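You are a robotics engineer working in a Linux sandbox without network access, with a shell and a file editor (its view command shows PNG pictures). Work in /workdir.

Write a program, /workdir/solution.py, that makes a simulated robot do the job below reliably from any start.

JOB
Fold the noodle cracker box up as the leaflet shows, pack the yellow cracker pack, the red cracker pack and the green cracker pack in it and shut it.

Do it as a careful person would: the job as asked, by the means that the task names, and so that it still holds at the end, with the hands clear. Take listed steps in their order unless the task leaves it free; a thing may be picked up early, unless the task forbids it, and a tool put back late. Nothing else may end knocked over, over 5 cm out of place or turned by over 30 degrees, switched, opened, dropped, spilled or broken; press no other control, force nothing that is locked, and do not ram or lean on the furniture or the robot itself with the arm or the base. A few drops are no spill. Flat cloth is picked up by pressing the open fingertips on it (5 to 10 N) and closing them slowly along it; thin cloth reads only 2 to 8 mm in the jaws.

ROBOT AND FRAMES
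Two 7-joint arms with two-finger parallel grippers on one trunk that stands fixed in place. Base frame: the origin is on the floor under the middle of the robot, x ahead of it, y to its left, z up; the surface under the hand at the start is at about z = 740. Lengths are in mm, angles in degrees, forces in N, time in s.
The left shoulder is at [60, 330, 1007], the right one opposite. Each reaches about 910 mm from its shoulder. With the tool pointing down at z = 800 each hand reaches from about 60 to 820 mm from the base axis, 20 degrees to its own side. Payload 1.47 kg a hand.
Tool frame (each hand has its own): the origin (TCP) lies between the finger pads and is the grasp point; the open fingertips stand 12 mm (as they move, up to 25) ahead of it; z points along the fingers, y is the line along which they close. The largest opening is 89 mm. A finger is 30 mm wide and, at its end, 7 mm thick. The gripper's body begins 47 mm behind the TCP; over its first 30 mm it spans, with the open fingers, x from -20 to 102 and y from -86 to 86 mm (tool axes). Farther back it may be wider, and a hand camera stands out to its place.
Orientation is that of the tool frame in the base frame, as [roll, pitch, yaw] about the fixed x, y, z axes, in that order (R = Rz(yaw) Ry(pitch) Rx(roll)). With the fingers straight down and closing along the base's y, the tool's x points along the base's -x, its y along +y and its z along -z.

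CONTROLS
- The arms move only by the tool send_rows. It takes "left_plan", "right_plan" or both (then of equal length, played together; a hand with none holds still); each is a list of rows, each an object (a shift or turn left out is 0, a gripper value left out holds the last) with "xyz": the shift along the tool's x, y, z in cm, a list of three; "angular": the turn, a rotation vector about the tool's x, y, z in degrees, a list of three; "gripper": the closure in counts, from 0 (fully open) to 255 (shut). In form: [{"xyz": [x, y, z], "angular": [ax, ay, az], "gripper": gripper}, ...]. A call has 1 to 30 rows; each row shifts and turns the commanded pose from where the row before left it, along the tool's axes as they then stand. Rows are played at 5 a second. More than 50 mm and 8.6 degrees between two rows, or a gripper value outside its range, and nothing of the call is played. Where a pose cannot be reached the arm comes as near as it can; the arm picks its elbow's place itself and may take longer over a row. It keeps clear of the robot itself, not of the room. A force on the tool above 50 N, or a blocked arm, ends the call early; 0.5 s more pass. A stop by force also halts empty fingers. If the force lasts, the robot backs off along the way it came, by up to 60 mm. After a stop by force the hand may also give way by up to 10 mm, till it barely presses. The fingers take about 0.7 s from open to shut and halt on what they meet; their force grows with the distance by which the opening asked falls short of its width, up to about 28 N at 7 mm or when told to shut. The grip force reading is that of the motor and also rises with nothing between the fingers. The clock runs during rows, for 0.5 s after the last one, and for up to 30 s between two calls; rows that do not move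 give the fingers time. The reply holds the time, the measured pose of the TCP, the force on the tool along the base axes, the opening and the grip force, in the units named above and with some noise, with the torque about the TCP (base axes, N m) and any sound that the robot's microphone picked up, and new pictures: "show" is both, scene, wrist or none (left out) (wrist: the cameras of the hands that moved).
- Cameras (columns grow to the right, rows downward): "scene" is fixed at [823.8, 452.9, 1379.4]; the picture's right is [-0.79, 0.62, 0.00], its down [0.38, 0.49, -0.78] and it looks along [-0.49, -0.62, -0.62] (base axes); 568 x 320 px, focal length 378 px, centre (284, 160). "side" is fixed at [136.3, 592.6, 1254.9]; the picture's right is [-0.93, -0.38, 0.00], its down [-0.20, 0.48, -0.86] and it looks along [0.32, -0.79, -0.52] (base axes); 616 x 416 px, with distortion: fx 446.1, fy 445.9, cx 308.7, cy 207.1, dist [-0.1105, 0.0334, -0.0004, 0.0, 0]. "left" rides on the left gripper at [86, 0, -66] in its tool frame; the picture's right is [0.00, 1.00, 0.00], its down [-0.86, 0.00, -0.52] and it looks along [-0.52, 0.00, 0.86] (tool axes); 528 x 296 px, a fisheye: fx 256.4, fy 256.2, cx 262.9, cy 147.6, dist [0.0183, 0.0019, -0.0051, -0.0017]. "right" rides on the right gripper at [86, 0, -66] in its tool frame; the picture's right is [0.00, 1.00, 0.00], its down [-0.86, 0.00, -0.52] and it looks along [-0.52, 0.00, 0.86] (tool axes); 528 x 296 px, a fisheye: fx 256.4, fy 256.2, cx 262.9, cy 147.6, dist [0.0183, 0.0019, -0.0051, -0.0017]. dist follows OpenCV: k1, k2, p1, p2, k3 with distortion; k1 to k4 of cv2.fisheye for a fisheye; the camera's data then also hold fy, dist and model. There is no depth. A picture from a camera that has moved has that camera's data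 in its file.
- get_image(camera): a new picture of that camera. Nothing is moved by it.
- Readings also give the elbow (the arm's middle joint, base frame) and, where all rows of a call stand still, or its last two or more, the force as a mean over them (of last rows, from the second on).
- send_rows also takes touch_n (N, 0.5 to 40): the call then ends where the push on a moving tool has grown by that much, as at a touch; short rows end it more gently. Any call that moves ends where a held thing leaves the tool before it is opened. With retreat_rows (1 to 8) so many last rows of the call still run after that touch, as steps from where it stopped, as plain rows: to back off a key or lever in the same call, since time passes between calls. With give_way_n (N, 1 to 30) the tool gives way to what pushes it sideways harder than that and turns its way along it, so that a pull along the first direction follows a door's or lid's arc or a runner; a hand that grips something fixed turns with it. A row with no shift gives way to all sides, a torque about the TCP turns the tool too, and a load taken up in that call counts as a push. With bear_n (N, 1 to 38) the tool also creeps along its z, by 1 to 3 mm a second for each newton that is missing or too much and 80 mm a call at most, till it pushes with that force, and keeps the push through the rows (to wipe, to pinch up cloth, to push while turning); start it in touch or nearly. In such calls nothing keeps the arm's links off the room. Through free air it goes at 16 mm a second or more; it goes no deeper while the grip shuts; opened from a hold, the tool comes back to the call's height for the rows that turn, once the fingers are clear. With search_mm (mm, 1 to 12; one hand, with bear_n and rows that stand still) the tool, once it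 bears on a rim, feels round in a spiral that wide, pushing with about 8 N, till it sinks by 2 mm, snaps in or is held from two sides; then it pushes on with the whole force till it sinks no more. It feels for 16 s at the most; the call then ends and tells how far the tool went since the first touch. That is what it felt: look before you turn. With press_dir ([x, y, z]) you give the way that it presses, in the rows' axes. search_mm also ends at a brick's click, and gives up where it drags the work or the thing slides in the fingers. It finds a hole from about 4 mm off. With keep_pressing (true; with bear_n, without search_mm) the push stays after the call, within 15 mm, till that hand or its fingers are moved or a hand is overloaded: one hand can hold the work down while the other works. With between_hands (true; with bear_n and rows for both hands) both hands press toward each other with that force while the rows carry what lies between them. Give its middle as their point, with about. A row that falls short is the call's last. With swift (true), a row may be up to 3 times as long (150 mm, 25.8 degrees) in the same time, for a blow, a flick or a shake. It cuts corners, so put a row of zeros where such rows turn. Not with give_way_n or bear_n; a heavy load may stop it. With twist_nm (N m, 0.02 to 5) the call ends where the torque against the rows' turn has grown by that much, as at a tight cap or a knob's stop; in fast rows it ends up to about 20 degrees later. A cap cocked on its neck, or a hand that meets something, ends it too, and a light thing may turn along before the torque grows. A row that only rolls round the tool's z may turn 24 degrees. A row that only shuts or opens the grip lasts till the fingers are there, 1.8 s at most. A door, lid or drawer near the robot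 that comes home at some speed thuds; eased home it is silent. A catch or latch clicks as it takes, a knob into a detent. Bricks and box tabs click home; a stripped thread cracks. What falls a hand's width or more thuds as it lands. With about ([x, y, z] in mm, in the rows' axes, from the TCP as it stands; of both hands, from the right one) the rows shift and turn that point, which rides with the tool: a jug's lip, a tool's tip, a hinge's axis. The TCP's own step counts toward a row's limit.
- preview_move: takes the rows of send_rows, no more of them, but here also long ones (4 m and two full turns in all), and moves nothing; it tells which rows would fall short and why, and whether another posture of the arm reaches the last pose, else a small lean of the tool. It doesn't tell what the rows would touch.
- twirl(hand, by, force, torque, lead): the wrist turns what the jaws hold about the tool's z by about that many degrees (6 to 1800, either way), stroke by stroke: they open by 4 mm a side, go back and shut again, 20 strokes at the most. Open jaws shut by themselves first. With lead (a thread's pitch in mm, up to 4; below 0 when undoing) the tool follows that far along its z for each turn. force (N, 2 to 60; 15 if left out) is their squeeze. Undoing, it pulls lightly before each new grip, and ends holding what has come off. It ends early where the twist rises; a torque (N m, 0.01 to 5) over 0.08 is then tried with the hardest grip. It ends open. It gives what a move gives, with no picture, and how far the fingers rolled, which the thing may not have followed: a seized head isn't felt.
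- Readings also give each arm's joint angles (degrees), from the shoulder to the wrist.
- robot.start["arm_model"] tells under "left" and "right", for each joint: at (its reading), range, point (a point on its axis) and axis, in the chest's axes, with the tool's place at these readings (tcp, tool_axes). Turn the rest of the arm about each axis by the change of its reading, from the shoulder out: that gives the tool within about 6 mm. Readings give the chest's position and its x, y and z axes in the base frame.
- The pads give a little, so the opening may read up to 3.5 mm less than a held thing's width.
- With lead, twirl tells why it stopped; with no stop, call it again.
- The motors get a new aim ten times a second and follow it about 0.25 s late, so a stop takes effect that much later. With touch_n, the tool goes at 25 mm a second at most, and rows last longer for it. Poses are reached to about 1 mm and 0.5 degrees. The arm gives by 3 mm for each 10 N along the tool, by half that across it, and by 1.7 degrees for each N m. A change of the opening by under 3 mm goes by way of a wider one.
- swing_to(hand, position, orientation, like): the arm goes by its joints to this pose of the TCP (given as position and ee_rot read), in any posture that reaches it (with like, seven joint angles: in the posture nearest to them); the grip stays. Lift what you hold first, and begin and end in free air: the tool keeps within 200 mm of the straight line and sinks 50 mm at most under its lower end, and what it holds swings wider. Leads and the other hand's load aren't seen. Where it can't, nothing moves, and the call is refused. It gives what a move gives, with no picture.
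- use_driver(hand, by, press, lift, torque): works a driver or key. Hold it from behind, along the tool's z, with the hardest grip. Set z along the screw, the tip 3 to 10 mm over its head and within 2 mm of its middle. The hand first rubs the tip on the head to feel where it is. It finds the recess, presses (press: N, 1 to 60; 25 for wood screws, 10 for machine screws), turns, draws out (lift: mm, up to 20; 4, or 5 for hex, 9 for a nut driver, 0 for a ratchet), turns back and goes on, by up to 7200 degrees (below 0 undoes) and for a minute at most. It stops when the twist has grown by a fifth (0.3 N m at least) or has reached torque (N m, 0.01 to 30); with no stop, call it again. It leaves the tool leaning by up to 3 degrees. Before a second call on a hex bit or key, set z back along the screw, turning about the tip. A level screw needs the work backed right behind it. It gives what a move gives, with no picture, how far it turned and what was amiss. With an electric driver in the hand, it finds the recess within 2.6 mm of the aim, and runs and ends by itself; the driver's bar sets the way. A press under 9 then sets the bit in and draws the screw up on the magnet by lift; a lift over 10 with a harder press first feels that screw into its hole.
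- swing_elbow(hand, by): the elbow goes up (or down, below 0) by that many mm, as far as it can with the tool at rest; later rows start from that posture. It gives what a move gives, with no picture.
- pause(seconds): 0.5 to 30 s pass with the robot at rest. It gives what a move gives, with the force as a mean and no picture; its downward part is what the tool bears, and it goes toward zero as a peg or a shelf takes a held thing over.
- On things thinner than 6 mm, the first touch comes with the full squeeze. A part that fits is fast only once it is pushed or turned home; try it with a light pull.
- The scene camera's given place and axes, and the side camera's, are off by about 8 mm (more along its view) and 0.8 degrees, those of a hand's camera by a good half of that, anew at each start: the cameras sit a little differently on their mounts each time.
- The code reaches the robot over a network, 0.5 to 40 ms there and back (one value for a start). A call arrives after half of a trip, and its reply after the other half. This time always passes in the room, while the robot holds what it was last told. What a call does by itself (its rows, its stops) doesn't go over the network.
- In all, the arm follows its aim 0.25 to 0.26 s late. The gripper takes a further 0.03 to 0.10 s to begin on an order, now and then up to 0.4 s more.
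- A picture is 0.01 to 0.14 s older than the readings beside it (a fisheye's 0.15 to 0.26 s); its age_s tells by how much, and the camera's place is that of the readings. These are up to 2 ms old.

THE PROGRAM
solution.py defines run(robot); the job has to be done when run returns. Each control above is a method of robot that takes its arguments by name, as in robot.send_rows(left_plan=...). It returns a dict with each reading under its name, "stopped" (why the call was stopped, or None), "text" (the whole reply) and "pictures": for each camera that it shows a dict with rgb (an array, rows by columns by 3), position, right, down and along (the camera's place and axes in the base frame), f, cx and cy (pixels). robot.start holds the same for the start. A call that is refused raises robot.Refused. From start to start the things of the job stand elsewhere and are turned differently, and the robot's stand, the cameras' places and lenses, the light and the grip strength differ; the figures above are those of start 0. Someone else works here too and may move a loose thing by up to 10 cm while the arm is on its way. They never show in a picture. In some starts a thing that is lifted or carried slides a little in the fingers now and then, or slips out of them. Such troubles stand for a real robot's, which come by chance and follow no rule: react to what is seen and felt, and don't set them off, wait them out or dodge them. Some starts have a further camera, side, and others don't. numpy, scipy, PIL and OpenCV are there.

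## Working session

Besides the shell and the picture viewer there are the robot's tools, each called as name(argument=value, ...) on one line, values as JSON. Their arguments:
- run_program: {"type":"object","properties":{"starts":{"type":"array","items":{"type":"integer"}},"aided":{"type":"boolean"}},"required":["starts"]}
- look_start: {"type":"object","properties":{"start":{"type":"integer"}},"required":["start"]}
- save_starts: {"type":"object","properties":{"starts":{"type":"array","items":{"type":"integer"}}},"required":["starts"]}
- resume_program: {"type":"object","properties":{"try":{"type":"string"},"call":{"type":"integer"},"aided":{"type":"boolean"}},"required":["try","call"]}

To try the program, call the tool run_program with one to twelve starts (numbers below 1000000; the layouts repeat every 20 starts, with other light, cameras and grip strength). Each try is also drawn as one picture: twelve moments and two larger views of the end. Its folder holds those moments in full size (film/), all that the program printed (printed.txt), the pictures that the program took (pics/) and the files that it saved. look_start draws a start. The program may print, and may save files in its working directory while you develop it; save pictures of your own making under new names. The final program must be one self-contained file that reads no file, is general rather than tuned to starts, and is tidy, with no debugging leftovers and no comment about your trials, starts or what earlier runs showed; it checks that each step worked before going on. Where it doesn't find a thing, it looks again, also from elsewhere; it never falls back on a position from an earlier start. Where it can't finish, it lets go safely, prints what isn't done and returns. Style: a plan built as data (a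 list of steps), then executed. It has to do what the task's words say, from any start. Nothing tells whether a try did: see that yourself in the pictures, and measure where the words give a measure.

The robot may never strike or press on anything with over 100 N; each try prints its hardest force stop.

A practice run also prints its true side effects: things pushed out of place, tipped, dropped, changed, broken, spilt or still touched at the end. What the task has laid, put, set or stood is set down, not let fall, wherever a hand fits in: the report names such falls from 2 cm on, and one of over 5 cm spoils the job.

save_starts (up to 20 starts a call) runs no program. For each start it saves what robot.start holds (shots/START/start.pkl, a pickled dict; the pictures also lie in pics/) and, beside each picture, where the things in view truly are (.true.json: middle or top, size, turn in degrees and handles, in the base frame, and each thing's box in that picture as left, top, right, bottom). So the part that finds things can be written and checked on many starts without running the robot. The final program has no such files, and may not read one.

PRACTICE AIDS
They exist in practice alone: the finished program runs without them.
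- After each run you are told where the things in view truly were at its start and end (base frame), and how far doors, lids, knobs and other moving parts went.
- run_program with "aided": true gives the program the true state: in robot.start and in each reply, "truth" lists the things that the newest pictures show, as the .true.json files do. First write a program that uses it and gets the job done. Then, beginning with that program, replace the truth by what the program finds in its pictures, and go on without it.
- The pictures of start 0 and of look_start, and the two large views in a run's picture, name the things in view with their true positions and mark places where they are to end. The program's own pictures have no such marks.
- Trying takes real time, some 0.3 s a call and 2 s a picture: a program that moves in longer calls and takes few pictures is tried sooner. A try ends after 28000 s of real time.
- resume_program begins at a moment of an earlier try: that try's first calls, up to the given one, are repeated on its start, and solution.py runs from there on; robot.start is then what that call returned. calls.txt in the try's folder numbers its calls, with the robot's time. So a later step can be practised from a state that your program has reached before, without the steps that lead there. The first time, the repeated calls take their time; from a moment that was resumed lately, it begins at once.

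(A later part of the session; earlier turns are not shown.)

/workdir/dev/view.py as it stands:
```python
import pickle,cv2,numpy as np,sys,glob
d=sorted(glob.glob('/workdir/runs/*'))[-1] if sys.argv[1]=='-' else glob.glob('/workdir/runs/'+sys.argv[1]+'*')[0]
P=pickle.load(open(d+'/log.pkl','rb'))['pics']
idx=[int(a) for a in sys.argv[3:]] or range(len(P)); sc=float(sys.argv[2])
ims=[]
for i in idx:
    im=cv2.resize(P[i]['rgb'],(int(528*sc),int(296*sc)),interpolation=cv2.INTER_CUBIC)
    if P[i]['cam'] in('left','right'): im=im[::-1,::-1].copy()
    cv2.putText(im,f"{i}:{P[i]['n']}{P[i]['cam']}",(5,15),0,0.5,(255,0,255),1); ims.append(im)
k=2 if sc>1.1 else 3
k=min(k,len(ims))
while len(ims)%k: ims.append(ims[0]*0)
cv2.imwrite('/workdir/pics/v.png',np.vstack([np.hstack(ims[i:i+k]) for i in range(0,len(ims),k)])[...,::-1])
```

```bash
cd /workdir; cat dev/prims.py
```

```text
Z=V(0,0,1); X=V(1,0,0); Y=V(0,1,0)
def drag(b,h,x,y,a,cam=0,at=(0,0),W=60):
    R=ori(cam); pt=V(*at,3)
    b.at('',**{h:[(pt+Z*30,R,W),(pt+Z*3,R,W)]})
    b.call('send_rows',**{h+'_plan':[{}]*6},bear_n=12); b.cp[h],b.cR[h]=b.p[h].copy(),b.R[h].copy(); b.show('press',(h,))
    t=b.ctip(h); b.frame(x,y,a)
    b.go('drag',**{h:[(t,R,W)]},step=8,astep=2.5,bear_n=12,sync=True)
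    b.up(h,40)
def radial(b,h):
    d=b.p[h][:2]-SH[h]; return b.B.T@V(*unit(d),0)
def catch(b,h,o,out,L,cam,W=70,N=12,z0=0.3):
    R=ori(cam,3*out[:2]); P=lambda r,z:pad(o+out*r+Z*z,R,W,-out)
    zt=lambda:b.tip(h)[2]-(P(0,0)[0][2])
    b.at('',**{h:[P(L+7,25),P(L+7,3)]},step=25)
    b.at('low',**{h:[P(L+5,z0)]},step=3)
    r=L-4; k=-0.25*(radial(b,h)@out); z=z0+(z0-zt())+k*3
    for i in range(5):
        b.go('push',**{h:[P(r,z)]},step=3); f=(b.B.T@b.F[h])@out
        if f>N-2: break
        d=min(4,(N-f)/1.8); r-=d; z+=k*d+min(0.8,max(0,z0-zt()))
    return P,r,z
def arc(b,h,P,r,z,L,angles,tag='arc'):
    b.go(tag,**{h:[P(L*cos(t)-(L-r)*cos(t/2),z+L*sin(t)) for t in angles]},step=5)
def lift(b,h,o,out,L,cam):
    for tries in range(4):
        if not any('pressing' in k for k in b.last): raise RuntimeError('hold lost')
        P,r,z=catch(b,h,o,out,L,cam,N=12 if tries!=1 else 10)
        arc(b,h,P,r,z,L,(4,8,14,20,28,35,42)+(() if tries else (50,)),f'arc{tries}')
        if tries and (b.B.T@b.F[h])@out>2.5: return P
        b.go('',**{h:[P(L-6,40),P(L+7,36)]}); b.true_frame()
    raise RuntimeError('lift')
def overfold(b,h,P,th,hold=3,d=0):
    b.go('up',**{h:[P(d+18,35),P(d-1.5,35)]},step=8)
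    ways=[]
    for t in list(range(110,int(th)-10,20))+[th]: ways.append(P(d+34*cos(t),3+34*sin(t)))
    b.go('over',**{h:ways},step=8,settle=int(hold*5))
    b.go('off',**{h:[P(d-5,38),P(d+25,40),P(d+30,75)]},step=20)
def side(b,h,sg,cam,y):
    P=lift(b,h,V(sg*101.5,y,0),sg*X,48.3,cam)
    overfold(b,h,P,138)
def ear(b,h,sg,end,a,cam0,Wend=12):
    """sg: side (+1 far), end: +1 front, -1 back"""
    u=V(sg*cos(a),0,sin(a)); n=V(-sg*sin(a),0,cos(a)); p=V(0,end,0); o=V(sg*101.5,83.3*end,1.5); turn=sg*end
    def way(psi,W,hh=22,gap=0):
        d=p*cos(psi)+n*sin(psi)
        A=o-25*p-n*(2+gap+15*cos(psi))+u*hh
        return (A+d*W/2,ori(cam0+turn*psi,(sg*(90-a),0)),W)
    b.at('',**{h:[way(-50,58,85,5),way(-50,58,60,5)]})
    b.go('ear',**{h:[way(-50,58,22,5),way(-25,56,22,3)]+[way(psi,W) for psi,W in ((0,57),(20,58),(45,56),(70,44),(90,Wend))]},step=12,settle=3)
    b.go('open',**{h:[way(90,Wend+4,40,1),way(90,Wend+4,85,1)]},step=20)

def AB(y,z,lean,W):
    """outer finger's pad tip at (y,z), hand leaning outward"""
    return pad((0,y,z),ori(0,(0,lean)),W,-Y)
def raise_front(b,h):
    def pin(t,W): 
        l=t/3; return (V(0,86.5+55.4*cos(t)-18*sin(l),1.5+55.4*sin(t)+18*cos(l)),ori(0,(0,-l)),W)
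    b.at('',**{h:[(V(0,150,75),ori(0),60),(V(0,148,19.5),ori(0),60)]},step=20)
    b.go('pinch',**{h:[pin(0,30),pin(0,0)]},step=4,settle=2)
    b.go('pull',**{h:[pin(t,0) for t in (10,20,30,40,50,60)]},step=8)
    b.go('let go',**{h:[pin(45,0),pin(30,0),pin(30,70)]},step=8,settle=2)
    b.go('behind',**{h:[AB(148,55,3,70),AB(146,17,3,70)]},step=15)
    b.go('up',**{h:[AB(86.5+55.4*cos(t),55.4*sin(t)-9,3,70) for t in (28,36,44,52)]+[AB(108,37,3,70),AB(90.5,36,3,70)]},step=8)
def roll(b,h):
    b.go('lean',**{h:[AB(91.5,36,52,72)]},step=8)
    for y,z,l,W in ((91.5,36,52,50),(91.5,35,36,39.5),(91,33,21,31.4),(90.5,30,7,22.7),(89.5,25.4,0,17.5),(88,24,0,10)):
        b.go('roll',**{h:[AB(y,z,l,W)]},step=4,astep=5)
        if b.F[h][2]>18: b.pic(h); raise RuntimeError('jam')
def crease(b,h,o,out,cam,th,hold=3,r=39):
    """press a standing wall over to th degrees, judged by the fingertip's height"""
    R=ori(cam,3*out[:2]); P=lambda x,z,W:pad(o+out*x+Z*z,R,W,-out)
    T=lambda t,W,dz=0:P(r*cos(t)+1.5*sin(t),1.5+r*sin(t)-1.5*cos(t)+dz,W)
    b.go('',**{h:[P(-1.5,36,70),T(110,50),T(125,34),T(140,30),T(th,30)]},step=6)
    dz=0; want=T(th,30)[0][2]
    for i in range(2):
        e=b.tip(h)[2]-want
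        if e<1 or b.F[h][2]>33: break
        dz-=min(e,5); b.go('press',**{h:[T(th,30,dz)]},step=2)
    b.wait(hold); b.show('held',(h,))
    b.go('off',**{h:[T(140,30),T(115,34),P(0,40,50),P(25,42,60),P(30,75,60)]},step=15)
def rollway(phi,s,lean,yo=89.0,h3=(80.0,51.5)):
    T=V(h3[0]+s*cos(phi)+1.0*sin(phi),h3[1]+s*sin(phi)-1.0*cos(phi))
    W=(yo-T[0])/cos(lean); return AB(yo,T[1]-W*sin(lean),lean,W)
def lift_inner(b,h,x=0):
    o=V(x,141,0); L=47; done=False
    for tries in range(5):
        if not any('pressing' in k for k in b.last): raise RuntimeError('hold lost')
        P,r,z=catch(b,h,o,Y,L,0,W=70)
        if done:
            arc(b,h,P,r,z,L,(4,8,14,20,28,35,42),'second')
            if (b.B.T@b.F[h])[1]>2.5: return P
        else:
            d=L-r
            for ts,want in (((4,8,14),14),((18,22),17),((26,30),19),((35,39),18),((44,48),0)):
                b.go('arc',**{h:[P((L-d)*cos(t),z+L*sin(t)-max(0,d-4)*0.7*sin(max(t-14,0))) for t in ts]},step=5)
                t=ts[-1]; c=(b.B.T@b.F[h])@V(0,cos(t),sin(t))
                if (b.B.T@b.F[h])[1]<2.5: break
                done=t>35
                if want: d+=np.clip((want-c)/1.6,-2,3)
        b.go('',**{h:[P(L-6,40),P(L+7,36)]}); b.true_frame()
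    raise RuntimeError('lift')
def grab_front(b,h='left',x=0):
    b.at('',**{h:[((x,83,90),ori(0),40),((x,83,18),ori(0),40)]},step=25)
    b.go('grab',**{h:[((x,83,18),ori(0),0)]},settle=3,sync=True)
def drop_front(b,h='left'):
    t,R,w=b.cur(h); b.go('',**{h:[(t,R,40)]},settle=2); b.up(h,90)
def carry(b,x,y,a,h='left'):
    t,R,w=b.cur(h); b.frame(x,y,a); b.go('carry',**{h:[(t,R,w)]},step=15,astep=3)
def wing(b,h,o,out,L,cam,th,hold):
    P=lift2(b,h,o,out,L,cam,fine=True)
    b.go('up',**{h:[P(14,29),P(-1.5,29)]},step=8)
    R=ori(cam,3*out[:2]); Q=lambda x,z,W:pad(o+out*x+Z*z,R,W,-out); r=L-9
    T=lambda t,W,dz=0:Q(r*cos(t)+1.5*sin(t),1.5+r*sin(t)-1.5*cos(t)+dz,W)
    ts=[t for t in (110,125,140,155) if t<th-5]+[th]
    b.go('over',**{h:[T(t,40) for t in ts]},step=6)
    dz=0; want=T(th,40)[0][2]
    for i in range(2 if th>140 else 0):
        e=b.tip(h)[2]-want
        if e<1 or b.F[h][2]>33: break
        dz-=min(e,5); b.go('press',**{h:[T(th,40,dz)]},step=2)
    if hold: b.wait(hold); b.show('held',(h,))
    b.go('off',**{h:[T(t,40) for t in (140,115) if t<th]+[Q(0,33,50),Q(30,34,60),Q(35,75,60)]},step=15)
def lift2(b,h,o,out,L,cam,C=15,fine=False):
    done=False
    for tries in range(5):
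        if not any('pressing' in k for k in b.last): raise RuntimeError('hold lost')
        P,r,z=catch(b,h,o,out,L,cam,W=70,N=(C+1 if not done else 11))
        if done:
            arc(b,h,P,r,z,L,(4,8,14,20,28,35,42),'second')
            if (b.B.T@b.F[h])@out>2.5: return P
        else:
            d=L-r
            for ts in ((2,),(4,),(7,),(10,14),(18,22),(26,30),(35,39),(44,48)) if fine else ((3,6),(10,14,18),(22,26,30),(35,39,44,48)):
                b.go('arc',**{h:[P((L-d)*cos(t),z+L*sin(t)-max(0,d-4)*0.7*sin(max(t-14,0))) for t in ts]},step=5)
                t=ts[-1]; c=(b.B.T@b.F[h])@(out*cos(t)+Z*sin(t))
                if (b.B.T@b.F[h])@out<2.5: break
                done=t>28
                d+=np.clip((C-c)/1.6,-2,3)
            else: return P
        b.go('',**{h:[P(L-6,40),P(L+7,36)]}); b.true_frame()
    raise RuntimeError('lift')
def raise_back(b,h='right'):
    def pin(t,W):
        l=t/6; return (V(0,-86.5-211.2*cos(t)+14*sin(l),1.5+211.2*sin(t)+14*cos(l)),ori(0,(0,l)),W)
    b.at('',**{h:[(V(0,-308,75),ori(0),60),(V(0,-308,15.5),ori(0),60)]},step=20)
    b.go('pinch',**{h:[pin(0,30),pin(0,0)]},step=4,settle=2)
    b.go('pull',**{h:[pin(t,0) for t in range(10,51,10)]},step=15)
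    b.go('pull',**{h:[pin(t,0) for t in (60,70,80,87,93)]},step=15,settle=10)
    b.go('back',**{h:[pin(t,0) for t in (80,70,60,50)]},step=15)
    b.go('let go',**{h:[pin(50,60)]},settle=3); b.up(h,60)
def put(b,name,x,h='left',gz=6):
    t=b.truth[name+' cracker pack']; c=b.B.T@(V(*t['centre'])-b.o); c[2]=gz
    a=(t['yaw']-np.degrees(rv(b.B)[2]))%180; a=min((a,a-180),key=lambda v:abs(v-45))
    R=ori(a); Q=ori(90)
    b.at('',**{h:[(c+Z*100,R,80),(c,R,80)]},step=30)
    b.go('grip',**{h:[(c,R,44)]},settle=4)
    b.go('lift',**{h:[(c+Z*62,R,44)]},settle=3)
    b.at('',**{h:[(V(x,-1.5,65+gz),Q,44),(V(x,-1.5,8+gz),Q,44)]},step=25)
    b.go('set',**{h:[(V(x,-1.5,2+gz),Q,44)]},step=3)
    b.go('',**{h:[(V(x,-1.5,2+gz),Q,56)]},settle=3); b.up(h,90)
def press_over(b,h,o,out,L,cam,th,hold):
    R=ori(cam,3*out[:2]); Q=lambda x,z,W:pad(o+out*x+Z*z,R,W,-out); r=L-9
    T=lambda t,W,dz=0:Q(r*cos(t)+1.5*sin(t),1.5+r*sin(t)-1.5*cos(t)+dz,W)
    b.at('',**{h:[Q(38,75,70),Q(38,27,70)]},step=25)
    ts=[t for t in (110,125,140,155) if t<th-5]+[th]
    b.go('over',**{h:[Q(-1.5,29,60)]+[T(t,40) for t in ts]},step=6)
    dz=0; want=T(th,40)[0][2]
    for i in range(2 if th>140 else 0):
        e=b.tip(h)[2]-want
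        if e<1 or b.F[h][2]>33: break
        dz-=min(e,5); b.go('press',**{h:[T(th,40,dz)]},step=2)
    if hold: b.wait(hold); b.show('held',(h,))
    b.go('off',**{h:[T(t,40) for t in (140,115) if t<th]+[Q(0,33,50),Q(30,34,60),Q(35,75,60)]},step=15)
def lidpt(bw,lid,s,n=1.5):
    """point s along the lid, n off its outer side"""
    a=bw+lid
    return V(0,-86.5-48.3*cos(bw)-s*cos(a)-n*sin(a),1.5+48.3*sin(bw)+s*sin(a)-n*cos(a))
def raise_lid(b,h='right'):
    def pin(bw,lid,W,back=0,x=-97):
        R=ori(90,(0,bw+lid-35)); return (lidpt(bw,lid,95,-16)+X*x-R[:,2]*back,R,W)
    b.at('',**{h:[pin(0,0,70,70,-105),pin(0,0,70,0,-105)]},step=20)
    b.go('pinch',**{h:[pin(0,0,30),pin(0,0,0)]},step=3,settle=3)
    b.go('pull',**{h:[pin(t,0,0) for t in list(range(10,81,10))+[88,92]]},step=12,settle=10); b.pic('side'); b.show('up')
    b.go('lid',**{h:[pin(t,95-t,0) for t in (80,70,60,50,42,36)]},step=10,settle=10); b.pic('side'); b.show('lid')
    b.go('back',**{h:[pin(40,48,0),pin(43,33,0)]},step=12)
    b.go('let go',**{h:[pin(43,33,30),pin(43,33,70,0,-105)]},step=5,settle=2); b.go('',**{h:[pin(43,33,70,70,-105)]})
def padpos(b,h,o,out):
    R=b.B.T@b.R[h]; y=R[:,1]*np.sign(R[:,1]@out); return (b.tip(h)+y*b.w[h]/2-o)@out
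def first_pass(b,h,o,out,L,cam,C=15):
    P,r,z=catch(b,h,o,out,L,cam,W=70,N=C+1); d=L-r; done=False
    for ts in ((3,6),(10,14,18),(22,26,30),(35,39,43)):
        b.go('arc',**{h:[P((L-d)*cos(t),z+L*sin(t)-max(0,d-4)*0.7*sin(max(t-14,0))) for t in ts]},step=5)
        t=ts[-1]; c=(b.B.T@b.F[h])@(out*cos(t)+Z*sin(t))
        if (b.B.T@b.F[h])@out<2.5: break
        done=t>28
        d+=np.clip((C-c)/1.6,-2,3)
    b.go('',**{h:[P(L-6,34),P(L+7,30)]})
    return done
def second_pass(b,h,o,out,L,cam,t0=18):
    P,r,z=catch(b,h,o,out,L,cam,W=70,N=7,z0=1.5)
    e=padpos(b,h,o,out)-L*cos(t0); say('   shift',round(e,1)); r0=r-L*cos(t0)
    b.go('second',**{h:[P(L*cos(t)+e+(r0-e)*cos(t)/cos(t0)+1.5*sin(t),z+L*(sin(t)-sin(t0))) for t in (25,33,42,52,63,75,88)]},step=6)
    return (b.B.T@b.F[h])@out>2.5,o+out*e
def panel(b,h,o,out,L,cam,th,hold,first=True):
    for i in range(4):
        if first and not first_pass(b,h,o,out,L,cam): continue
        first=True; b.true_frame()
        ok,o2=second_pass(b,h,o,out,L,cam)
        if ok: break
        b.up(h,30)
    else: raise RuntimeError('lift')
    o=o2; R=ori(cam,3*out[:2]); Q=lambda x,z,W:pad(o+out*x+Z*z,R,W,-out); r=L-9
    T=lambda t,W,dz=0:Q(r*cos(t)+1.5*sin(t),1.5+r*sin(t)-1.5*cos(t)+dz,W)
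    ts=[t for t in (110,125,140,155) if t<th-5]+[th]
    b.go('over',**{h:[T(t,40) for t in ts]},step=6)
    dz=0; want=T(th,40)[0][2]
    for i in range(2 if th>140 else 0):
        e=b.tip(h)[2]-want
        if e<1 or b.F[h][2]>33: break
        dz-=min(e,5); b.go('press',**{h:[T(th,40,dz)]},step=2)
    if hold: b.wait(hold); b.show('held',(h,))
    b.go('off',**{h:[T(t,40) for t in (140,115) if t<th]+[Q(0,33,50),Q(30,34,60),Q(35,75,60)]},step=15)
def squeeze(b,bw0,lid0):
    def F(sg,bw,lid,x,d,dy=0,dz=0):
        R=ori(180,(sg*13,0)); n=V(-sg*cos(13),0,sin(13))
        return (lidpt(bw,lid,125,-d)+V(sg*x,dy,dz)-n*14.5,R,0)
    def both(tag,pts,**kw): b.go(tag,left=[F(1,*p) for p in pts],right=[F(-1,*p) for p in pts],**kw)
    b.both=True
    both('above',[(bw0,lid0,140,18,55,20)]); both('beside',[(bw0,lid0,135,18)],step=20)
    both('squeeze',[(bw0,lid0,117,18),(bw0,lid0,107,21),(bw0,lid0,94.5,23)],step=5,settle=2); b.pic('right'); b.pic('left'); b.show('seen')
    for bw,lid,dy in ((42,38,0),(48,50,0),(57,51,0),(65,52,0),(74,53,0),(82,54,1),(90,56,2),(90,64,3),(90,71,3),(90,78,3)):
        both(f'{bw}/{lid}',[(bw,lid,94.5,23,dy)],step=8)
        if (bw,lid) in ((65,52),(82,54),(90,64),(90,78)): b.pic('right'); b.show('  seen')
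    both('let go',[(90,78,102,23,3),(90,78,125,23,3,5),(90,78,135,23,3,60)],step=10); b.pic('right'); b.pic('left'); b.wait(2); b.show('free')
```

```bash
cd /workdir; for e in 7 9 11 13 14 15 25 26 27 28 29; do echo "## e$e"; cat dev/e$e.py; done; cat r.sh; ls runs | tail -20
```

```text
## e7
def main(b):
    b.true_frame()
    b.go('',left=[((55,45,100),ori(80),0)],right=[((-120,0,100),ori(-90),70)])
    b.hold('left',(55,45,3),ori(80))
    side(b,'right',-1,-90,10)
    b.up('left',100); b.true_frame()
    b.go('',left=[((120,40,110),ori(90),70)],right=[((-55,-50,110),ori(-90),0)])
    b.hold('right',(-55,-50,3),ori(-90))
    side(b,'left',1,90,10)
    b.up('right',70); b.true_frame()
    b.go('',left=[((130,90,110),ori(0),60)])
    b.hold('right',(15,-58,3),ori(-90,(0,-12)))
    ear(b,'left',1,1,74,0)
    b.go('',left=[((-130,90,110),ori(0),60)])
    ear(b,'left',-1,1,74,0)
    b.at('',left=[((0,150,200),ori(0),70)]); b.pic('left'); b.show('ears'); b.true_frame()
## e9
def main(b):
    b.true_frame()
    for sg,th in ((1,155),(-1,155)):
        o=V(sg*101.5,35,0); out=sg*X; R=ori(90,3*out[:2])
        b.at('',left=[pad(o+out*28+Z*90,R,70,-out)]); b.pic('left')
        b.go('',left=[pad(o+out*28+Z*36,R,70,-out)])
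        crease(b,'left',o,out,90,th,5)
        b.up('left',30)
    b.go('',left=[((130,90,110),ori(0),60)]); b.pic('left'); b.true_frame()
    ear(b,'left',1,1,85,0,30)
    b.go('',left=[((-130,90,110),ori(0),60)])
    ear(b,'left',-1,1,85,0,30)
    b.at('',left=[((0,150,120),ori(0),70)]); b.pic('left'); b.wait(); b.show('ears'); b.true_frame()
    P=lift(b,'left',V(0,140,0),Y,48,0)
    overfold(b,'left',P,148,1,2)
    b.pic('left'); b.true_frame()
    raise_front(b,'left'); b.pic('left')
    roll(b,'left'); b.pic('left')
    b.go('squeeze',left=[AB(85,24,0,4)],settle=2)
    b.go('down',left=[AB(85,19,0,4)],step=2,settle=2)
    b.go('open',left=[AB(92,24,0,24),AB(92,80,0,24)],step=15,settle=2)
    b.at('',left=[((0,60,150),ori(0),70)]); b.pic('left'); b.show('end')
## e11
def main(b):
    b.true_frame(); h='left'
    P=lift_inner(b,h)
    b.go('up',left=[P(12,36),P(0,35)],step=8)
    b.go('over',left=[P(1+37*cos(t),3+37*sin(t)) for t in (110,125)],step=8)
    b.go('over',left=[P(1+35*cos(140),3+35*sin(140)),P(1+32*cos(152),2+32*sin(152))],step=8,settle=8)
    b.go('off',left=[P(-5,38),P(25,40),P(30,75)],step=20)
    b.pic('left'); b.true_frame()
    raise_front(b,'left'); b.pic('left')
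    b.go('lean',left=[AB(91,36,42,72)],step=8); 
    for phi,s,l in ((160,38,38),(180,40,25),(200,42,12),(220,42,3),(235,41,0),(248,39,0),(258,37,0),(265,35,0),(270,34,0)):
        b.go(f'roll{phi}',left=[rollway(phi,s,l)],step=4,astep=5)
        if b.F[h][2]>25: b.pic(h); raise RuntimeError('jam')
    b.pic(h)
    b.go('squeeze',left=[AB(83,17,0,0)],settle=3); b.pic(h)
## e13
def main(b):
    b.true_frame(); h='left'; b.show('start')
    for sg in (1,-1):
        o=V(sg*101.5,40,0); out=sg*X; R=ori(90,3*out[:2]); P=lambda x,z:pad(o+out*x+Z*z,R,60,-out)
        b.at('',left=[P(22,90)])
        b.go('push',left=[P(22,34),P(4,34),P(-2,34)],step=12,settle=2)
        b.go('off',left=[P(15,34),P(15,90)],step=20)
    b.go('',left=[((0,150,100),ori(0),60)]); b.pic(h); b.show('sides')
    raise_front(b,'left'); b.pic('left')
    b.go('lean',left=[AB(90,37,38,72)],step=8); 
    for phi,s,l,h3 in ((165,30,38,(88,56.5)),(180,32,28,(88,56.5)),(200,33,16,(87,56.5)),(220,35,6,(85,56)),(235,36,0,(83,55)),(248,36,0,(81.5,54)),(258,36,0,(80.5,53)),(265,35,0,(80,52)),(270,35,0,(80,51))):
        b.go(f'roll{phi}',left=[rollway(phi,s,l,h3=h3)],step=4,astep=5)
        if b.F[h][2]>28: b.pic(h); raise RuntimeError('jam')
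    b.pic(h)
    b.go('squeeze',left=[AB(83,16,0,0)],settle=3); b.pic(h)
    b.go('down',left=[AB(83,11,0,0)],step=2,settle=3); b.pic(h)
## e14
def main(b):
    b.true_frame(); b.both=True; b.show('start'); b.cw['left']=0
    t,R,w=b.cur('right'); tl,Rl,wl=b.cur('left')
    b.go('loose',left=[(tl,Rl,10.5)],settle=4)
    for dz in (3,6,8,10,12):
        b.go('press',right=[(t+V(0.25*dz,0,-dz),R,0)],left=[(tl-Z*dz*0.4,Rl,10.5)],step=2)
        if b.F['right'][2]>38: break
    b.pic('left'); b.wait(1); b.show('held')
    b.go('wiggle',left=[(tl-Z*6,Rl,13)],settle=3)
    b.go('wiggle',left=[(tl-Z*6,Rl,0)],settle=3)
    b.go('wiggle',left=[(tl-Z*10,Rl,0)],step=2,settle=3)
    b.go('up',right=[((-72,80,70),R,0),((-90,0,120),R,0)],step=15)
    t,R,w=b.cur('left')
    b.go('open',left=[(t,R,30)],settle=3); b.up('left',100); b.pic('left'); b.wait(2); b.show('end')
## e15
def main(b):
    b.true_frame(); b.cw['left']=30
    b.go('',right=[((-120,-110,120),ori(0),60)])
    grab_front(b); carry(b,385,-110,5); b.pic('left'); b.wait(); b.show('moved')
    b.go('',right=[((-130,-90,110),ori(0),60)]); b.pic('right'); b.true_frame()
    ear(b,'right',-1,-1,90,0,14)
    b.go('',right=[((130,-90,110),ori(0),60)]); b.pic('right'); b.true_frame()
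    ear(b,'right',1,-1,90,0,14)
    b.go('',right=[((120,-210,120),ori(-90),70)]); b.pic('right')
    drop_front(b); b.pic('left'); b.true_frame(); b.show('ears')
    Rl=ori(80,(0,12))
    b.go('',left=[((-30,-175,110),Rl,0)]); b.hold('left',(-30,-175,3),Rl)
    wing(b,'right',V(97,-205,0),X,40,-90,166,4); b.pic('right')
    b.up('left',60); b.up('right',50); b.true_frame()
    b.go('',right=[((120,-300,130),ori(-90),70),((-120,-300,130),ori(-90),70),((-120,-210,120),ori(-90),70)])
    b.go('',left=[((30,-175,70),Rl,0)]); b.hold('left',(30,-175,3),Rl)
    wing(b,'right',V(-97,-205,0),-X,40,-90,166,4); b.pic('right')
    b.up('left',40); b.up('right',50); b.true_frame()
    b.go('',right=[((-100,-310,120),ori(0),70),((0,-310,100),ori(0),70)])
    b.hold('left',(0,-185,3),Rl)
    wing(b,'right',V(0,-297.7,0),-Y,41.3,0,115,0); b.pic('right')
    b.up('left',110); b.wait(); b.show('end')
## e25
def main(b):
    b.true_frame(); b.cw['left']=0; b.cw['right']=60
    Rl=ori(80,(0,12))
    panel(b,'right',V(97,-205,0),X,40,-90,106,0,first=False); b.pic('right')
    b.up('left',60); b.up('right',50); b.true_frame()
    b.go('',right=[((120,-300,130),ori(-90),70),((-120,-300,130),ori(-90),70),((-120,-210,120),ori(-90),70)])
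    b.go('',left=[((30,-175,70),Rl,0)]); b.hold('left',(30,-175,3),Rl); b.true_frame()
    panel(b,'right',V(-97,-205,0),-X,40,-90,106,0); b.pic('right')
    b.up('left',40); b.up('right',50); b.true_frame()
    b.go('',right=[((-100,-310,120),ori(0),70),((0,-310,100),ori(0),70)])
    b.hold('left',(0,-185,3),Rl); b.true_frame()
    panel(b,'right',V(0,-297.7,0),-Y,41.3,0,172,4); b.pic('right')
    b.up('left',110); b.wait(); b.show('flat'); b.true_frame()
    b.go('',left=[((55,83,120),ori(0),40)],right=[((-105,-220,130),ori(0),70),((-105,-220,130),ori(90),70)]); b.pic('left'); b.true_frame()
    grab_front(b,x=55); raise_lid(b); b.pic('right'); drop_front(b); b.pic('left'); b.show('raised'); b.true_frame()
    b.go('',left=[((80,60,240),ori(0),0),((150,-100,240),ori(180),0)],right=[((-150,-120,240),ori(180),0)]); b.pic('right'); b.true_frame(); b.show('ready')
    squeeze(b,38,b.ang('lid'))
    b.go('',left=[((150,100,200),ori(180),0)],right=[((-20,45,150),ori(180),0)])
    b.go('home',right=[((-20,45,85),ori(180),0),((-20,45,50),ori(180),0)],step=5,settle=5)
    b.up('right',100); b.pic('right'); b.show('shut')
    for i in range(3): b.wait(10); b.show('later')
## e26
def packs(b):
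    say('   ',*[f"{n} {b.B.T@(V(*b.truth[n+' cracker pack']['centre'])-b.o)}" for n in ('yellow','red','green')])
def main(b):
    b.true_frame(); b.cw['left']=40; b.cw['right']=70
    b.go('',right=[((-150,-200,240),ori(90),0)]); b.pic('left')
    put(b,'yellow',-40); b.true_frame(); put(b,'red',40); b.true_frame()
    Q=ori(90); b.at('',left=[((0,-1.5,90),Q,0)],step=25)
    for z in (18,14,11,8):
        b.at('',left=[((0,-1.5,z),Q,0)],step=25)
        b.go('spread',left=[((0,-1.5,z),Q,w) for w in (10,20,30,36)],settle=3); b.pic('left'); packs(b)
        b.go('',left=[((0,-1.5,z),Q,0)],settle=2)
    b.at('',left=[((0,-1.5,14),Q,0)],step=25)
    b.go('spread',left=[((0,-1.5,14),Q,w) for w in (20,35,45,52,57)],settle=3); b.pic('left'); packs(b); b.up('left',90)
    put(b,'green',0,gz=11); b.pic('left'); packs(b); b.true_frame()
    b.at('',left=[((0,83,100),ori(0),26),((0,83,27),ori(0),26)],step=25)
    b.go('grab',left=[((0,83,27),ori(0),0)],settle=3,sync=True)
    carry(b,375,20,5); t,R,w=b.cur('left'); b.go('',left=[(t,R,26)],settle=2); b.up('left',90); b.pic('left'); packs(b); b.show('moved'); b.true_frame()
    b.go('',left=[((100,60,220),ori(0),0),((150,-100,220),ori(180),0)],right=[((-150,-120,240),ori(180),0)]); b.pic('right'); b.true_frame(); b.show('ready')
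    squeeze(b,38,b.ang('lid'))
    b.go('',left=[((150,150,200),ori(180),0)]); b.go('',right=[((-20,45,150),ori(180),0)])
    b.go('home',right=[((-20,45,85),ori(180),0),((-20,45,50),ori(180),0)],step=5,settle=5)
    b.up('right',100); b.pic('right'); b.show('shut')
    for i in range(3): b.wait(10); b.show('later')
## e27
def main(b):
    b.true_frame(); b.cw['left']=0; b.cw['right']=0
    squeeze(b,38,25)
    b.go('',left=[((150,150,200),ori(180),0)]); b.go('',right=[((-20,45,150),ori(180),0)])
    b.go('home',right=[((-20,45,85),ori(180),0),((-20,45,50),ori(180),0)],step=5,settle=5)
    b.up('right',100); b.pic('right'); b.show('shut')
    for i in range(3): b.wait(10); b.show('later')
## e28
def W(b,x,y,z,cam,w=0,lean=(0,0)): return (b.B.T@(V(x,y,740+z)-b.o),b.B.T@ori(cam,lean),w)
def main(b):
    b.frame(0,0,0); b.both=True
    b.swing('left',((300,210,310),ori(180),0)); b.swing('right',((290,-200,310),ori(180),0))
    b.go('',left=[b.cur('left')],right=[b.cur('right')]); b.pic('left'); b.pic('right'); b.true_frame()
    c=b.o.copy()
    for cam,p in ((90,(c[0]-20,c[1]-190,230)),(0,(c[0]+60,c[1]-60,200)),(-90,(c[0]-20,c[1]+20,170))):
        b.go('',right=[W(b,*p,cam)],settle=1); b.pic('right')
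    b.go('',right=[W(b,300,-420,250,-90)])
    for cam,p in ((-180,(c[0]-80,c[1]+70,220)),(-90,(c[0]-40,c[1]+90,200)),(0,(c[0]+20,c[1]+80,170)),(80,(c[0]-40,c[1]+60,170))):
        b.go('',left=[W(b,*p,cam)],settle=1); b.pic('left')
    pl=V(-20,60,3); pr=V(0,-230,3); Rl=ori(80); Rr=ori(-90)
    b.at('over',left=[(pl+Z*12,Rl,0)],right=[(pr+Z*60,Rr,0),(pr+Z*12,Rr,0)])
    for dz in (3,0,-2,-4):
        b.go('press',left=[(pl+Z*dz,Rl,0)],right=[(pr+Z*dz,Rr,0)],step=3,settle=1)
    b.frame(385,-200,5)
    b.go('drag',left=[(pl+Z*dz,Rl,0)],right=[(pr+Z*dz,Rr,0)],step=8,astep=1.5)
    b.go('up',left=[(pl+Z*160,Rl,0)],right=[(pr+Z*160,Rr,0)],settle=1); b.pic('left'); b.pic('right'); b.show('end')
## e29
def main(b):
    b.frame(0,0,0)
    b.swing('left',((300,260,310),ori(180),0)); b.swing('right',((290,-200,310),ori(180),0)); b.pic('right'); b.true_frame()
    sg=-1
    for w,N,step,lean,d in ((0,8,8,0,Y),(0,22,8,0,Y),(0,22,2,0,Y),(0,10,25,0,Y),(60,10,8,0,Y),(60,25,8,0,Y),(0,12,8,25,Y),(0,12,8,45,Y),(0,22,8,0,X),(60,22,8,0,X),(0,4,8,0,Y),(0,35,8,0,Y)):
        R=ori(-90,(0,-lean)); pt=V(0,-20,3+14.5*sin(lean))
        b.at('',right=[(pt+Z*60,R,w),(pt+Z*3,R,w)])
        z=-1
        for i in range(4):
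            b.go('',right=[(pt+Z*z,R,w)],step=3); f=b.F['right'][2]
            if f>N-1.5: break
            z-=min(5,(N-f)/2.6)
        b.go('',right=[(pt+Z*z+d*sg*40,R,w)],step=step); F=b.B.T@b.F['right']
        b.go('',right=[(pt+Z*90+d*sg*40,R,w)]); b.pic('right')
        t=b.truth['box']; say(w,N,step,lean,d*sg,'F',F,'moved',b.B.T@(V(*t['centre'])-b.o)); b.true_frame(); sg=-sg
#!/bin/bash
cd /workdir; date +%T; cat $(ls -d runs/* | tail -1)/log.txt; tail -n 8 $(ls -d runs/* | tail -1)/printed.txt; python3 dev/view.py - ${1:-1.1} 2>/dev/null
027_start1
028_start1
029_start1
030_start1
031_start1
032_start1
033_start1
034_start1
035_start1
036_start1
037_start1
038_start1
039_start1
040_start1
041_start1
042_start1
043_start0
043_start13
043_start15
044_start14
```

```bash
cd /workdir; for r in 027 029; do echo "## $r"; cut -c1-200 runs/${r}_start1/log.txt; done; ls runs/040_start1
```

```text
## 027
  0  222s start    L[ -1.5 135.9  77. ] F[-0.8 -0.2  0.6] w70 R[ 15.2 -58.3   5.2] F[-0.2 -5.1 24.8] w0 box[0. 0. 1.]-0/0 RS=82 LS=83 RFE=78 LFE=78 FW=1 WT=4 IW=74 RBE=-35 LBE=-17
  3  228s push     L[70.6 39.8 35.8] F[ 1.8 -0.3 -0.1] w61 box[0. 0. 1.]-0/0 RS=82 LS=92 RFE=78 LFE=78 WT=4 IW=74 RBE=-35 LBE=-17
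  4  229s off      L[86.7 40.  91.1] F[-0.3 -0.5 -0.9] w61 box[0. 0. 1.]-0/0 RS=82 LS=88 RFE=78 LFE=78 WT=4 IW=74 RBE=-35 LBE=-17
  7  234s push     L[-71.1  39.1  35.9] F[-2.9  0.9  1.3] w61 box[0. 0. 1.]-0/0 RS=92 LS=88 RFE=78 LFE=78 WT=4 IW=74 RBE=-35 LBE=-17
  8  236s off      L[-86.2  39.7  91.3] F[0.4 0.1 0. ] w61 box[0. 0. 1.]-0/0 RS=92 LS=88 RFE=78 LFE=78 WT=4 IW=74 RBE=-35 LBE=-17
 10  238s sides    L[  0.8 149.  100.3] F[-0.7  0.2  0.1] w61 R[ 15.3 -57.9   5.2] F[-1.4 -4.6 24.3] w0 box[0. 0. 1.]-0/0 RS=92 LS=88 RFE=78 LFE=78 WT=4 IW=74 RBE=-35 LBE=-17
 13  243s pinch    L[  0.2 142.   20.2] F[0.1 0.2 0.5] w3 box[0. 0. 1.]-0/0 RS=92 LS=88 RFE=78 LFE=78 WT=5 IW=85 RBE=-35 LBE=-17
 14  246s pull     L[  0.4 111.6  65.7] F[-2.1  4.1 -0.6] w3 box[0. 0. 2.]-0/1 RS=84 LS=83 RFE=83 LFE=83 FW=54 WT=4 IW=52 RBE=-35 LBE=-17 BW=1
 15  248s let go   L[  0.7 131.3  47.6] F[-0.  0.  0.] w70 box[0.1 1.  1. ]-0/0 RS=84 LS=83 RFE=78 LFE=78 FW=24 WT=3 IW=66 RBE=-35 LBE=-17
 16  250s behind   L[  1.  110.7  19.2] F[ 0.5 -0.1 -0.6] w70 box[0.1 1.  1. ]-0/0 RS=84 LS=83 RFE=78 LFE=78 FW=24 WT=3 IW=66 RBE=-35 LBE=-17
 17  253s up       L[ 1.2 56.  39.1] F[0.4 3.2 2. ] w70 box[0.1 1.  1. ]-0/0 RS=82 LS=81 RFE=89 LFE=89 FW=86 WT=3 IW=66 RBE=-35 LBE=-17
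 19  254s lean     L[ 0.3 63.5 59.7] F[-0.4  3.8 -0.8] w72 box[0.1 1.  2. ]-0/0 RS=82 LS=81 RFE=88 LFE=88 FW=83 WT=3 IW=66 RBE=-35 LBE=-17
 20  256s roll165  L[ 0.2 81.7 52.3] F[-1.5  9.6 -0.4] w49 box[0. 0. 3.]-0/1 RS=83 LS=81 RFE=85 LFE=84 FW=67 WT=-4 IW=98 RBE=-35 LBE=-17 BW=1
 21  257s roll180  L[ 0.1 79.8 46.7] F[-2.7  8.9  0.1] w47 box[0. 0. 2.]-0/1 RS=83 LS=81 RFE=86 LFE=85 FW=69 WT=-3 IW=107 RBE=-35 LBE=-17 BW=1
 22  259s roll200  L[ 0.  75.8 42.1] F[0.7 5.5 1.8] w46 box[0. 0. 1.]-0/0 RS=84 LS=84 RFE=87 LFE=89 FW=75 WT=-2 IW=112 RBE=-35 LBE=-17
 23  260s roll220  L[ 0.3 72.7 39. ] F[-0.7  3.   6.3] w45 box[0. 0. 1.]-0/0 RS=85 LS=85 RFE=88 LFE=88 FW=80 WT=1 IW=113 RBE=-35 LBE=-17
 24  261s roll235  L[ 0.2 71.6 32.8] F[-0.7 -1.9  5.7] w43 box[0. 0. 1.]-0/0 RS=86 LS=86 RFE=89 LFE=89 FW=84 WT=4 IW=118 RBE=-35 LBE=-17
 25  263s roll248  L[ 0.4 71.9 27.7] F[ 2.1 -6.8  1.9] w40 box[0. 0. 1.]-0/0 RS=88 LS=88 RFE=89 LFE=89 FW=86 WT=3 IW=124 RBE=-35 LBE=-17
 26  263s roll258  L[ 0.3 72.8 26. ] F[  2.1 -10.2   2.3] w38 box[-0.9  1.1  1. ]-0/0 RS=88 LS=88 RFE=89 LFE=89 FW=86 WT=3 IW=127 RBE=-35 LBE=-17
 27  265s roll265  L[-0.1 75.4 20.7] F[  2.9 -11.9   0.4] w35 box[-0.6  3.1  1. ]-0/0 RS=89 LS=89 RFE=89 LFE=89 FW=88 WT=3 IW=134 RBE=-35 LBE=-17
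 28  266s roll270  L[-0.6 78.1 17.3] F[  2.4 -12.3  -0.6] w31 box[-1.4  5.2  1. ]-0/0 RS=90 LS=90 RFE=90 LFE=90 FW=89 WT=4 IW=138 RBE=-35 LBE=-17
 30  268s squeeze  L[-0.9 82.5 14.8] F[ 1.2 -6.4  0. ] w21 box[-1.4  5.2  2. ]-0/0 RS=90 LS=90 RFE=90 LFE=90 FW=91 WT=22 IW=136 RBE=-35 LBE=-17
 32  270s down     L[ 0.2 84.4 14.2] F[-4.5  5.7  5.9] w16 box[-0.4  5.1  1. ]-0/0 RS=90 LS=90 RFE=90 LFE=90 FW=91 WT=35 IW=131 RBE=-35 LBE=-17
## 029
  0  278s start    L[ 1.4 83.7 12.7] F[ 1.1 -0.2  3.3] w9 R[-73.3  86.7  57. ] F[-1.2  0.1  1.8] w0 box[0. 0. 2.]-0/0 RS=91 LS=91 RFE=90 LFE=90 FW=91 WT=59 IW=120 RBE=-35 LBE=-17
  1  279s loose    L[ 0.6 85.1 11.8] F[ 2.6 -0.2  2.1] w12 R[-73.3  86.6  56.6] F[-2.8  0.   1.2] w0 box[0.4 3.  2. ]-0/0 RS=91 LS=91 RFE=90 LFE=90 FW=91 WT=49 IW=125 RBE=-35 LBE=-17
  2  280s press    L[ 0.9 85.3 11.7] F[2.1 1.8 2.8] w12 R[-72.5  86.9  55.7] F[-6.6 -2.3  6.4] w0 box[0.4 3.  2. ]-0/0 RS=91 LS=91 RFE=90 LFE=90 FW=91 WT=51 IW=123 RBE=-35 LBE=-17
  3  281s press    L[ 1.3 86.7 10.6] F[2.6 3.6 5. ] w10 R[-72.   87.3  54.1] F[-10.8  -3.9  16.7] w0 box[0.4 3.  3. ]-0/1 RS=91 LS=91 RFE=90 LFE=90 FW=91 WT=58 IW=121 RBE=-35 LBE=-17 BW=-1
  4  282s press    L[ 1.5 86.7 10.4] F[2.6 4.6 6. ] w10 R[-71.7  87.4  53.8] F[-12.7  -6.   24.4] w0 box[0.4 3.  3. ]-0/1 RS=91 LS=91 RFE=90 LFE=90 FW=90 WT=60 IW=120 RBE=-35 LBE=-17 BW=-1
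  5  283s press    L[ 1.8 86.8 10.1] F[3.3 7.8 7.1] w10 R[-71.2  87.9  53.6] F[-17.8  -9.9  36. ] w0 box[1.4 2.9 4. ]-0/1 RS=91 LS=91 RFE=90 LFE=90 FW=90 WT=62 IW=117 RBE=-35 LBE=-17 BW=-1
  6  284s press    L[ 2.4 87.   8.7] F[5.1 5.  3.1] w10 R[-70.4  87.6  51.9] F[-18.6  -8.   36.9] w0 box[1.4 2.9 3. ]-0/1 RS=91 LS=91 RFE=90 LFE=90 FW=90 WT=79 IW=102 RBE=-35 LBE=-17 BW=-1 LID=-1
  8  286s held     L[ 2.8 86.9  8.5] F[4.6 5.1 3.6] w10 R[-69.9  87.6  51.7] F[-18.1  -8.5  36.2] w0 box[1.4 2.9 3. ]-0/1 RS=91 LS=91 RFE=90 LFE=90 FW=90 WT=80 IW=100 RBE=-35 LBE=-17 BW=-1 heard:click
  9  287s wiggle   L[ 2.6 85.1  7. ] F[4.4 2.7 3.3] w13 R[-69.6  88.2  51.2] F[-14.6  -5.8  28.6] w0 box[1.4 2.9 3. ]-1/1 RS=91 LS=91 RFE=90 LFE=90 FW=90 WT=87 IW=93 RBE=-35 LBE=-17 BW=-2 LID=-1
 10  288s wiggle   L[ 2.4 86.8  6.5] F[5.9 4.5 4. ] w10 R[-69.4  87.5  51.2] F[-13.2  -7.3  28.6] w0 box[2.5 3.7 2. ]-1/1 RS=91 LS=91 RFE=90 LFE=90 FW=90 WT=87 IW=93 RBE=-35 LBE=-17 BW=-1
 11  290s wiggle   L[ 2.6 86.7  6.4] F[ 4.1  8.2 10.8] w10 R[-69.2  87.5  51.2] F[-11.9  -6.7  26.9] w0 box[2.5 3.7 2. ]-1/1 RS=91 LS=91 RFE=90 LFE=90 FW=90 WT=87 IW=93 RBE=-35 LBE=-17 BW=-1
 12  292s up       L[ 0.7 82.6  6.4] F[2.5 1.5 8.1] w9 R[-90.3   0.6 119.7] F[-0.6  0.7 -0.2] w0 box[ 0.9 -1.1  2. ]-0/0 RS=91 LS=91 RFE=90 LFE=90 FW=90 WT=87 IW=94 RBE=-35 LBE=-17
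 13  295s open     L[ 0.3 84.3  2.6] F[0.1 0.7 3.2] w30 R[-89.5   0.2 119.6] F[-0.1  0.2  0. ] w0 box[-0.1 -1.   1. ]-0/0 RS=91 LS=91 RFE=90 LFE=90 FW=89 WT=85 IW=94 RBE=-35 LBE=-17
 16  298s end      L[ -0.1  84.2 101.9] F[ 0.  -0.1  0.1] w30 R[-89.4   0.2 119.6] F[0.1 0.1 0. ] w0 box[-0.1 -1.   2. ]-0/0 RS=91 LS=91 RFE=90 LFE?90 FW=89 WT=85 IW=94 RBE=-35 LBE=-17
calls.txt
film
film.png
log.pkl
log.txt
pics
printed.txt
solution.py
```

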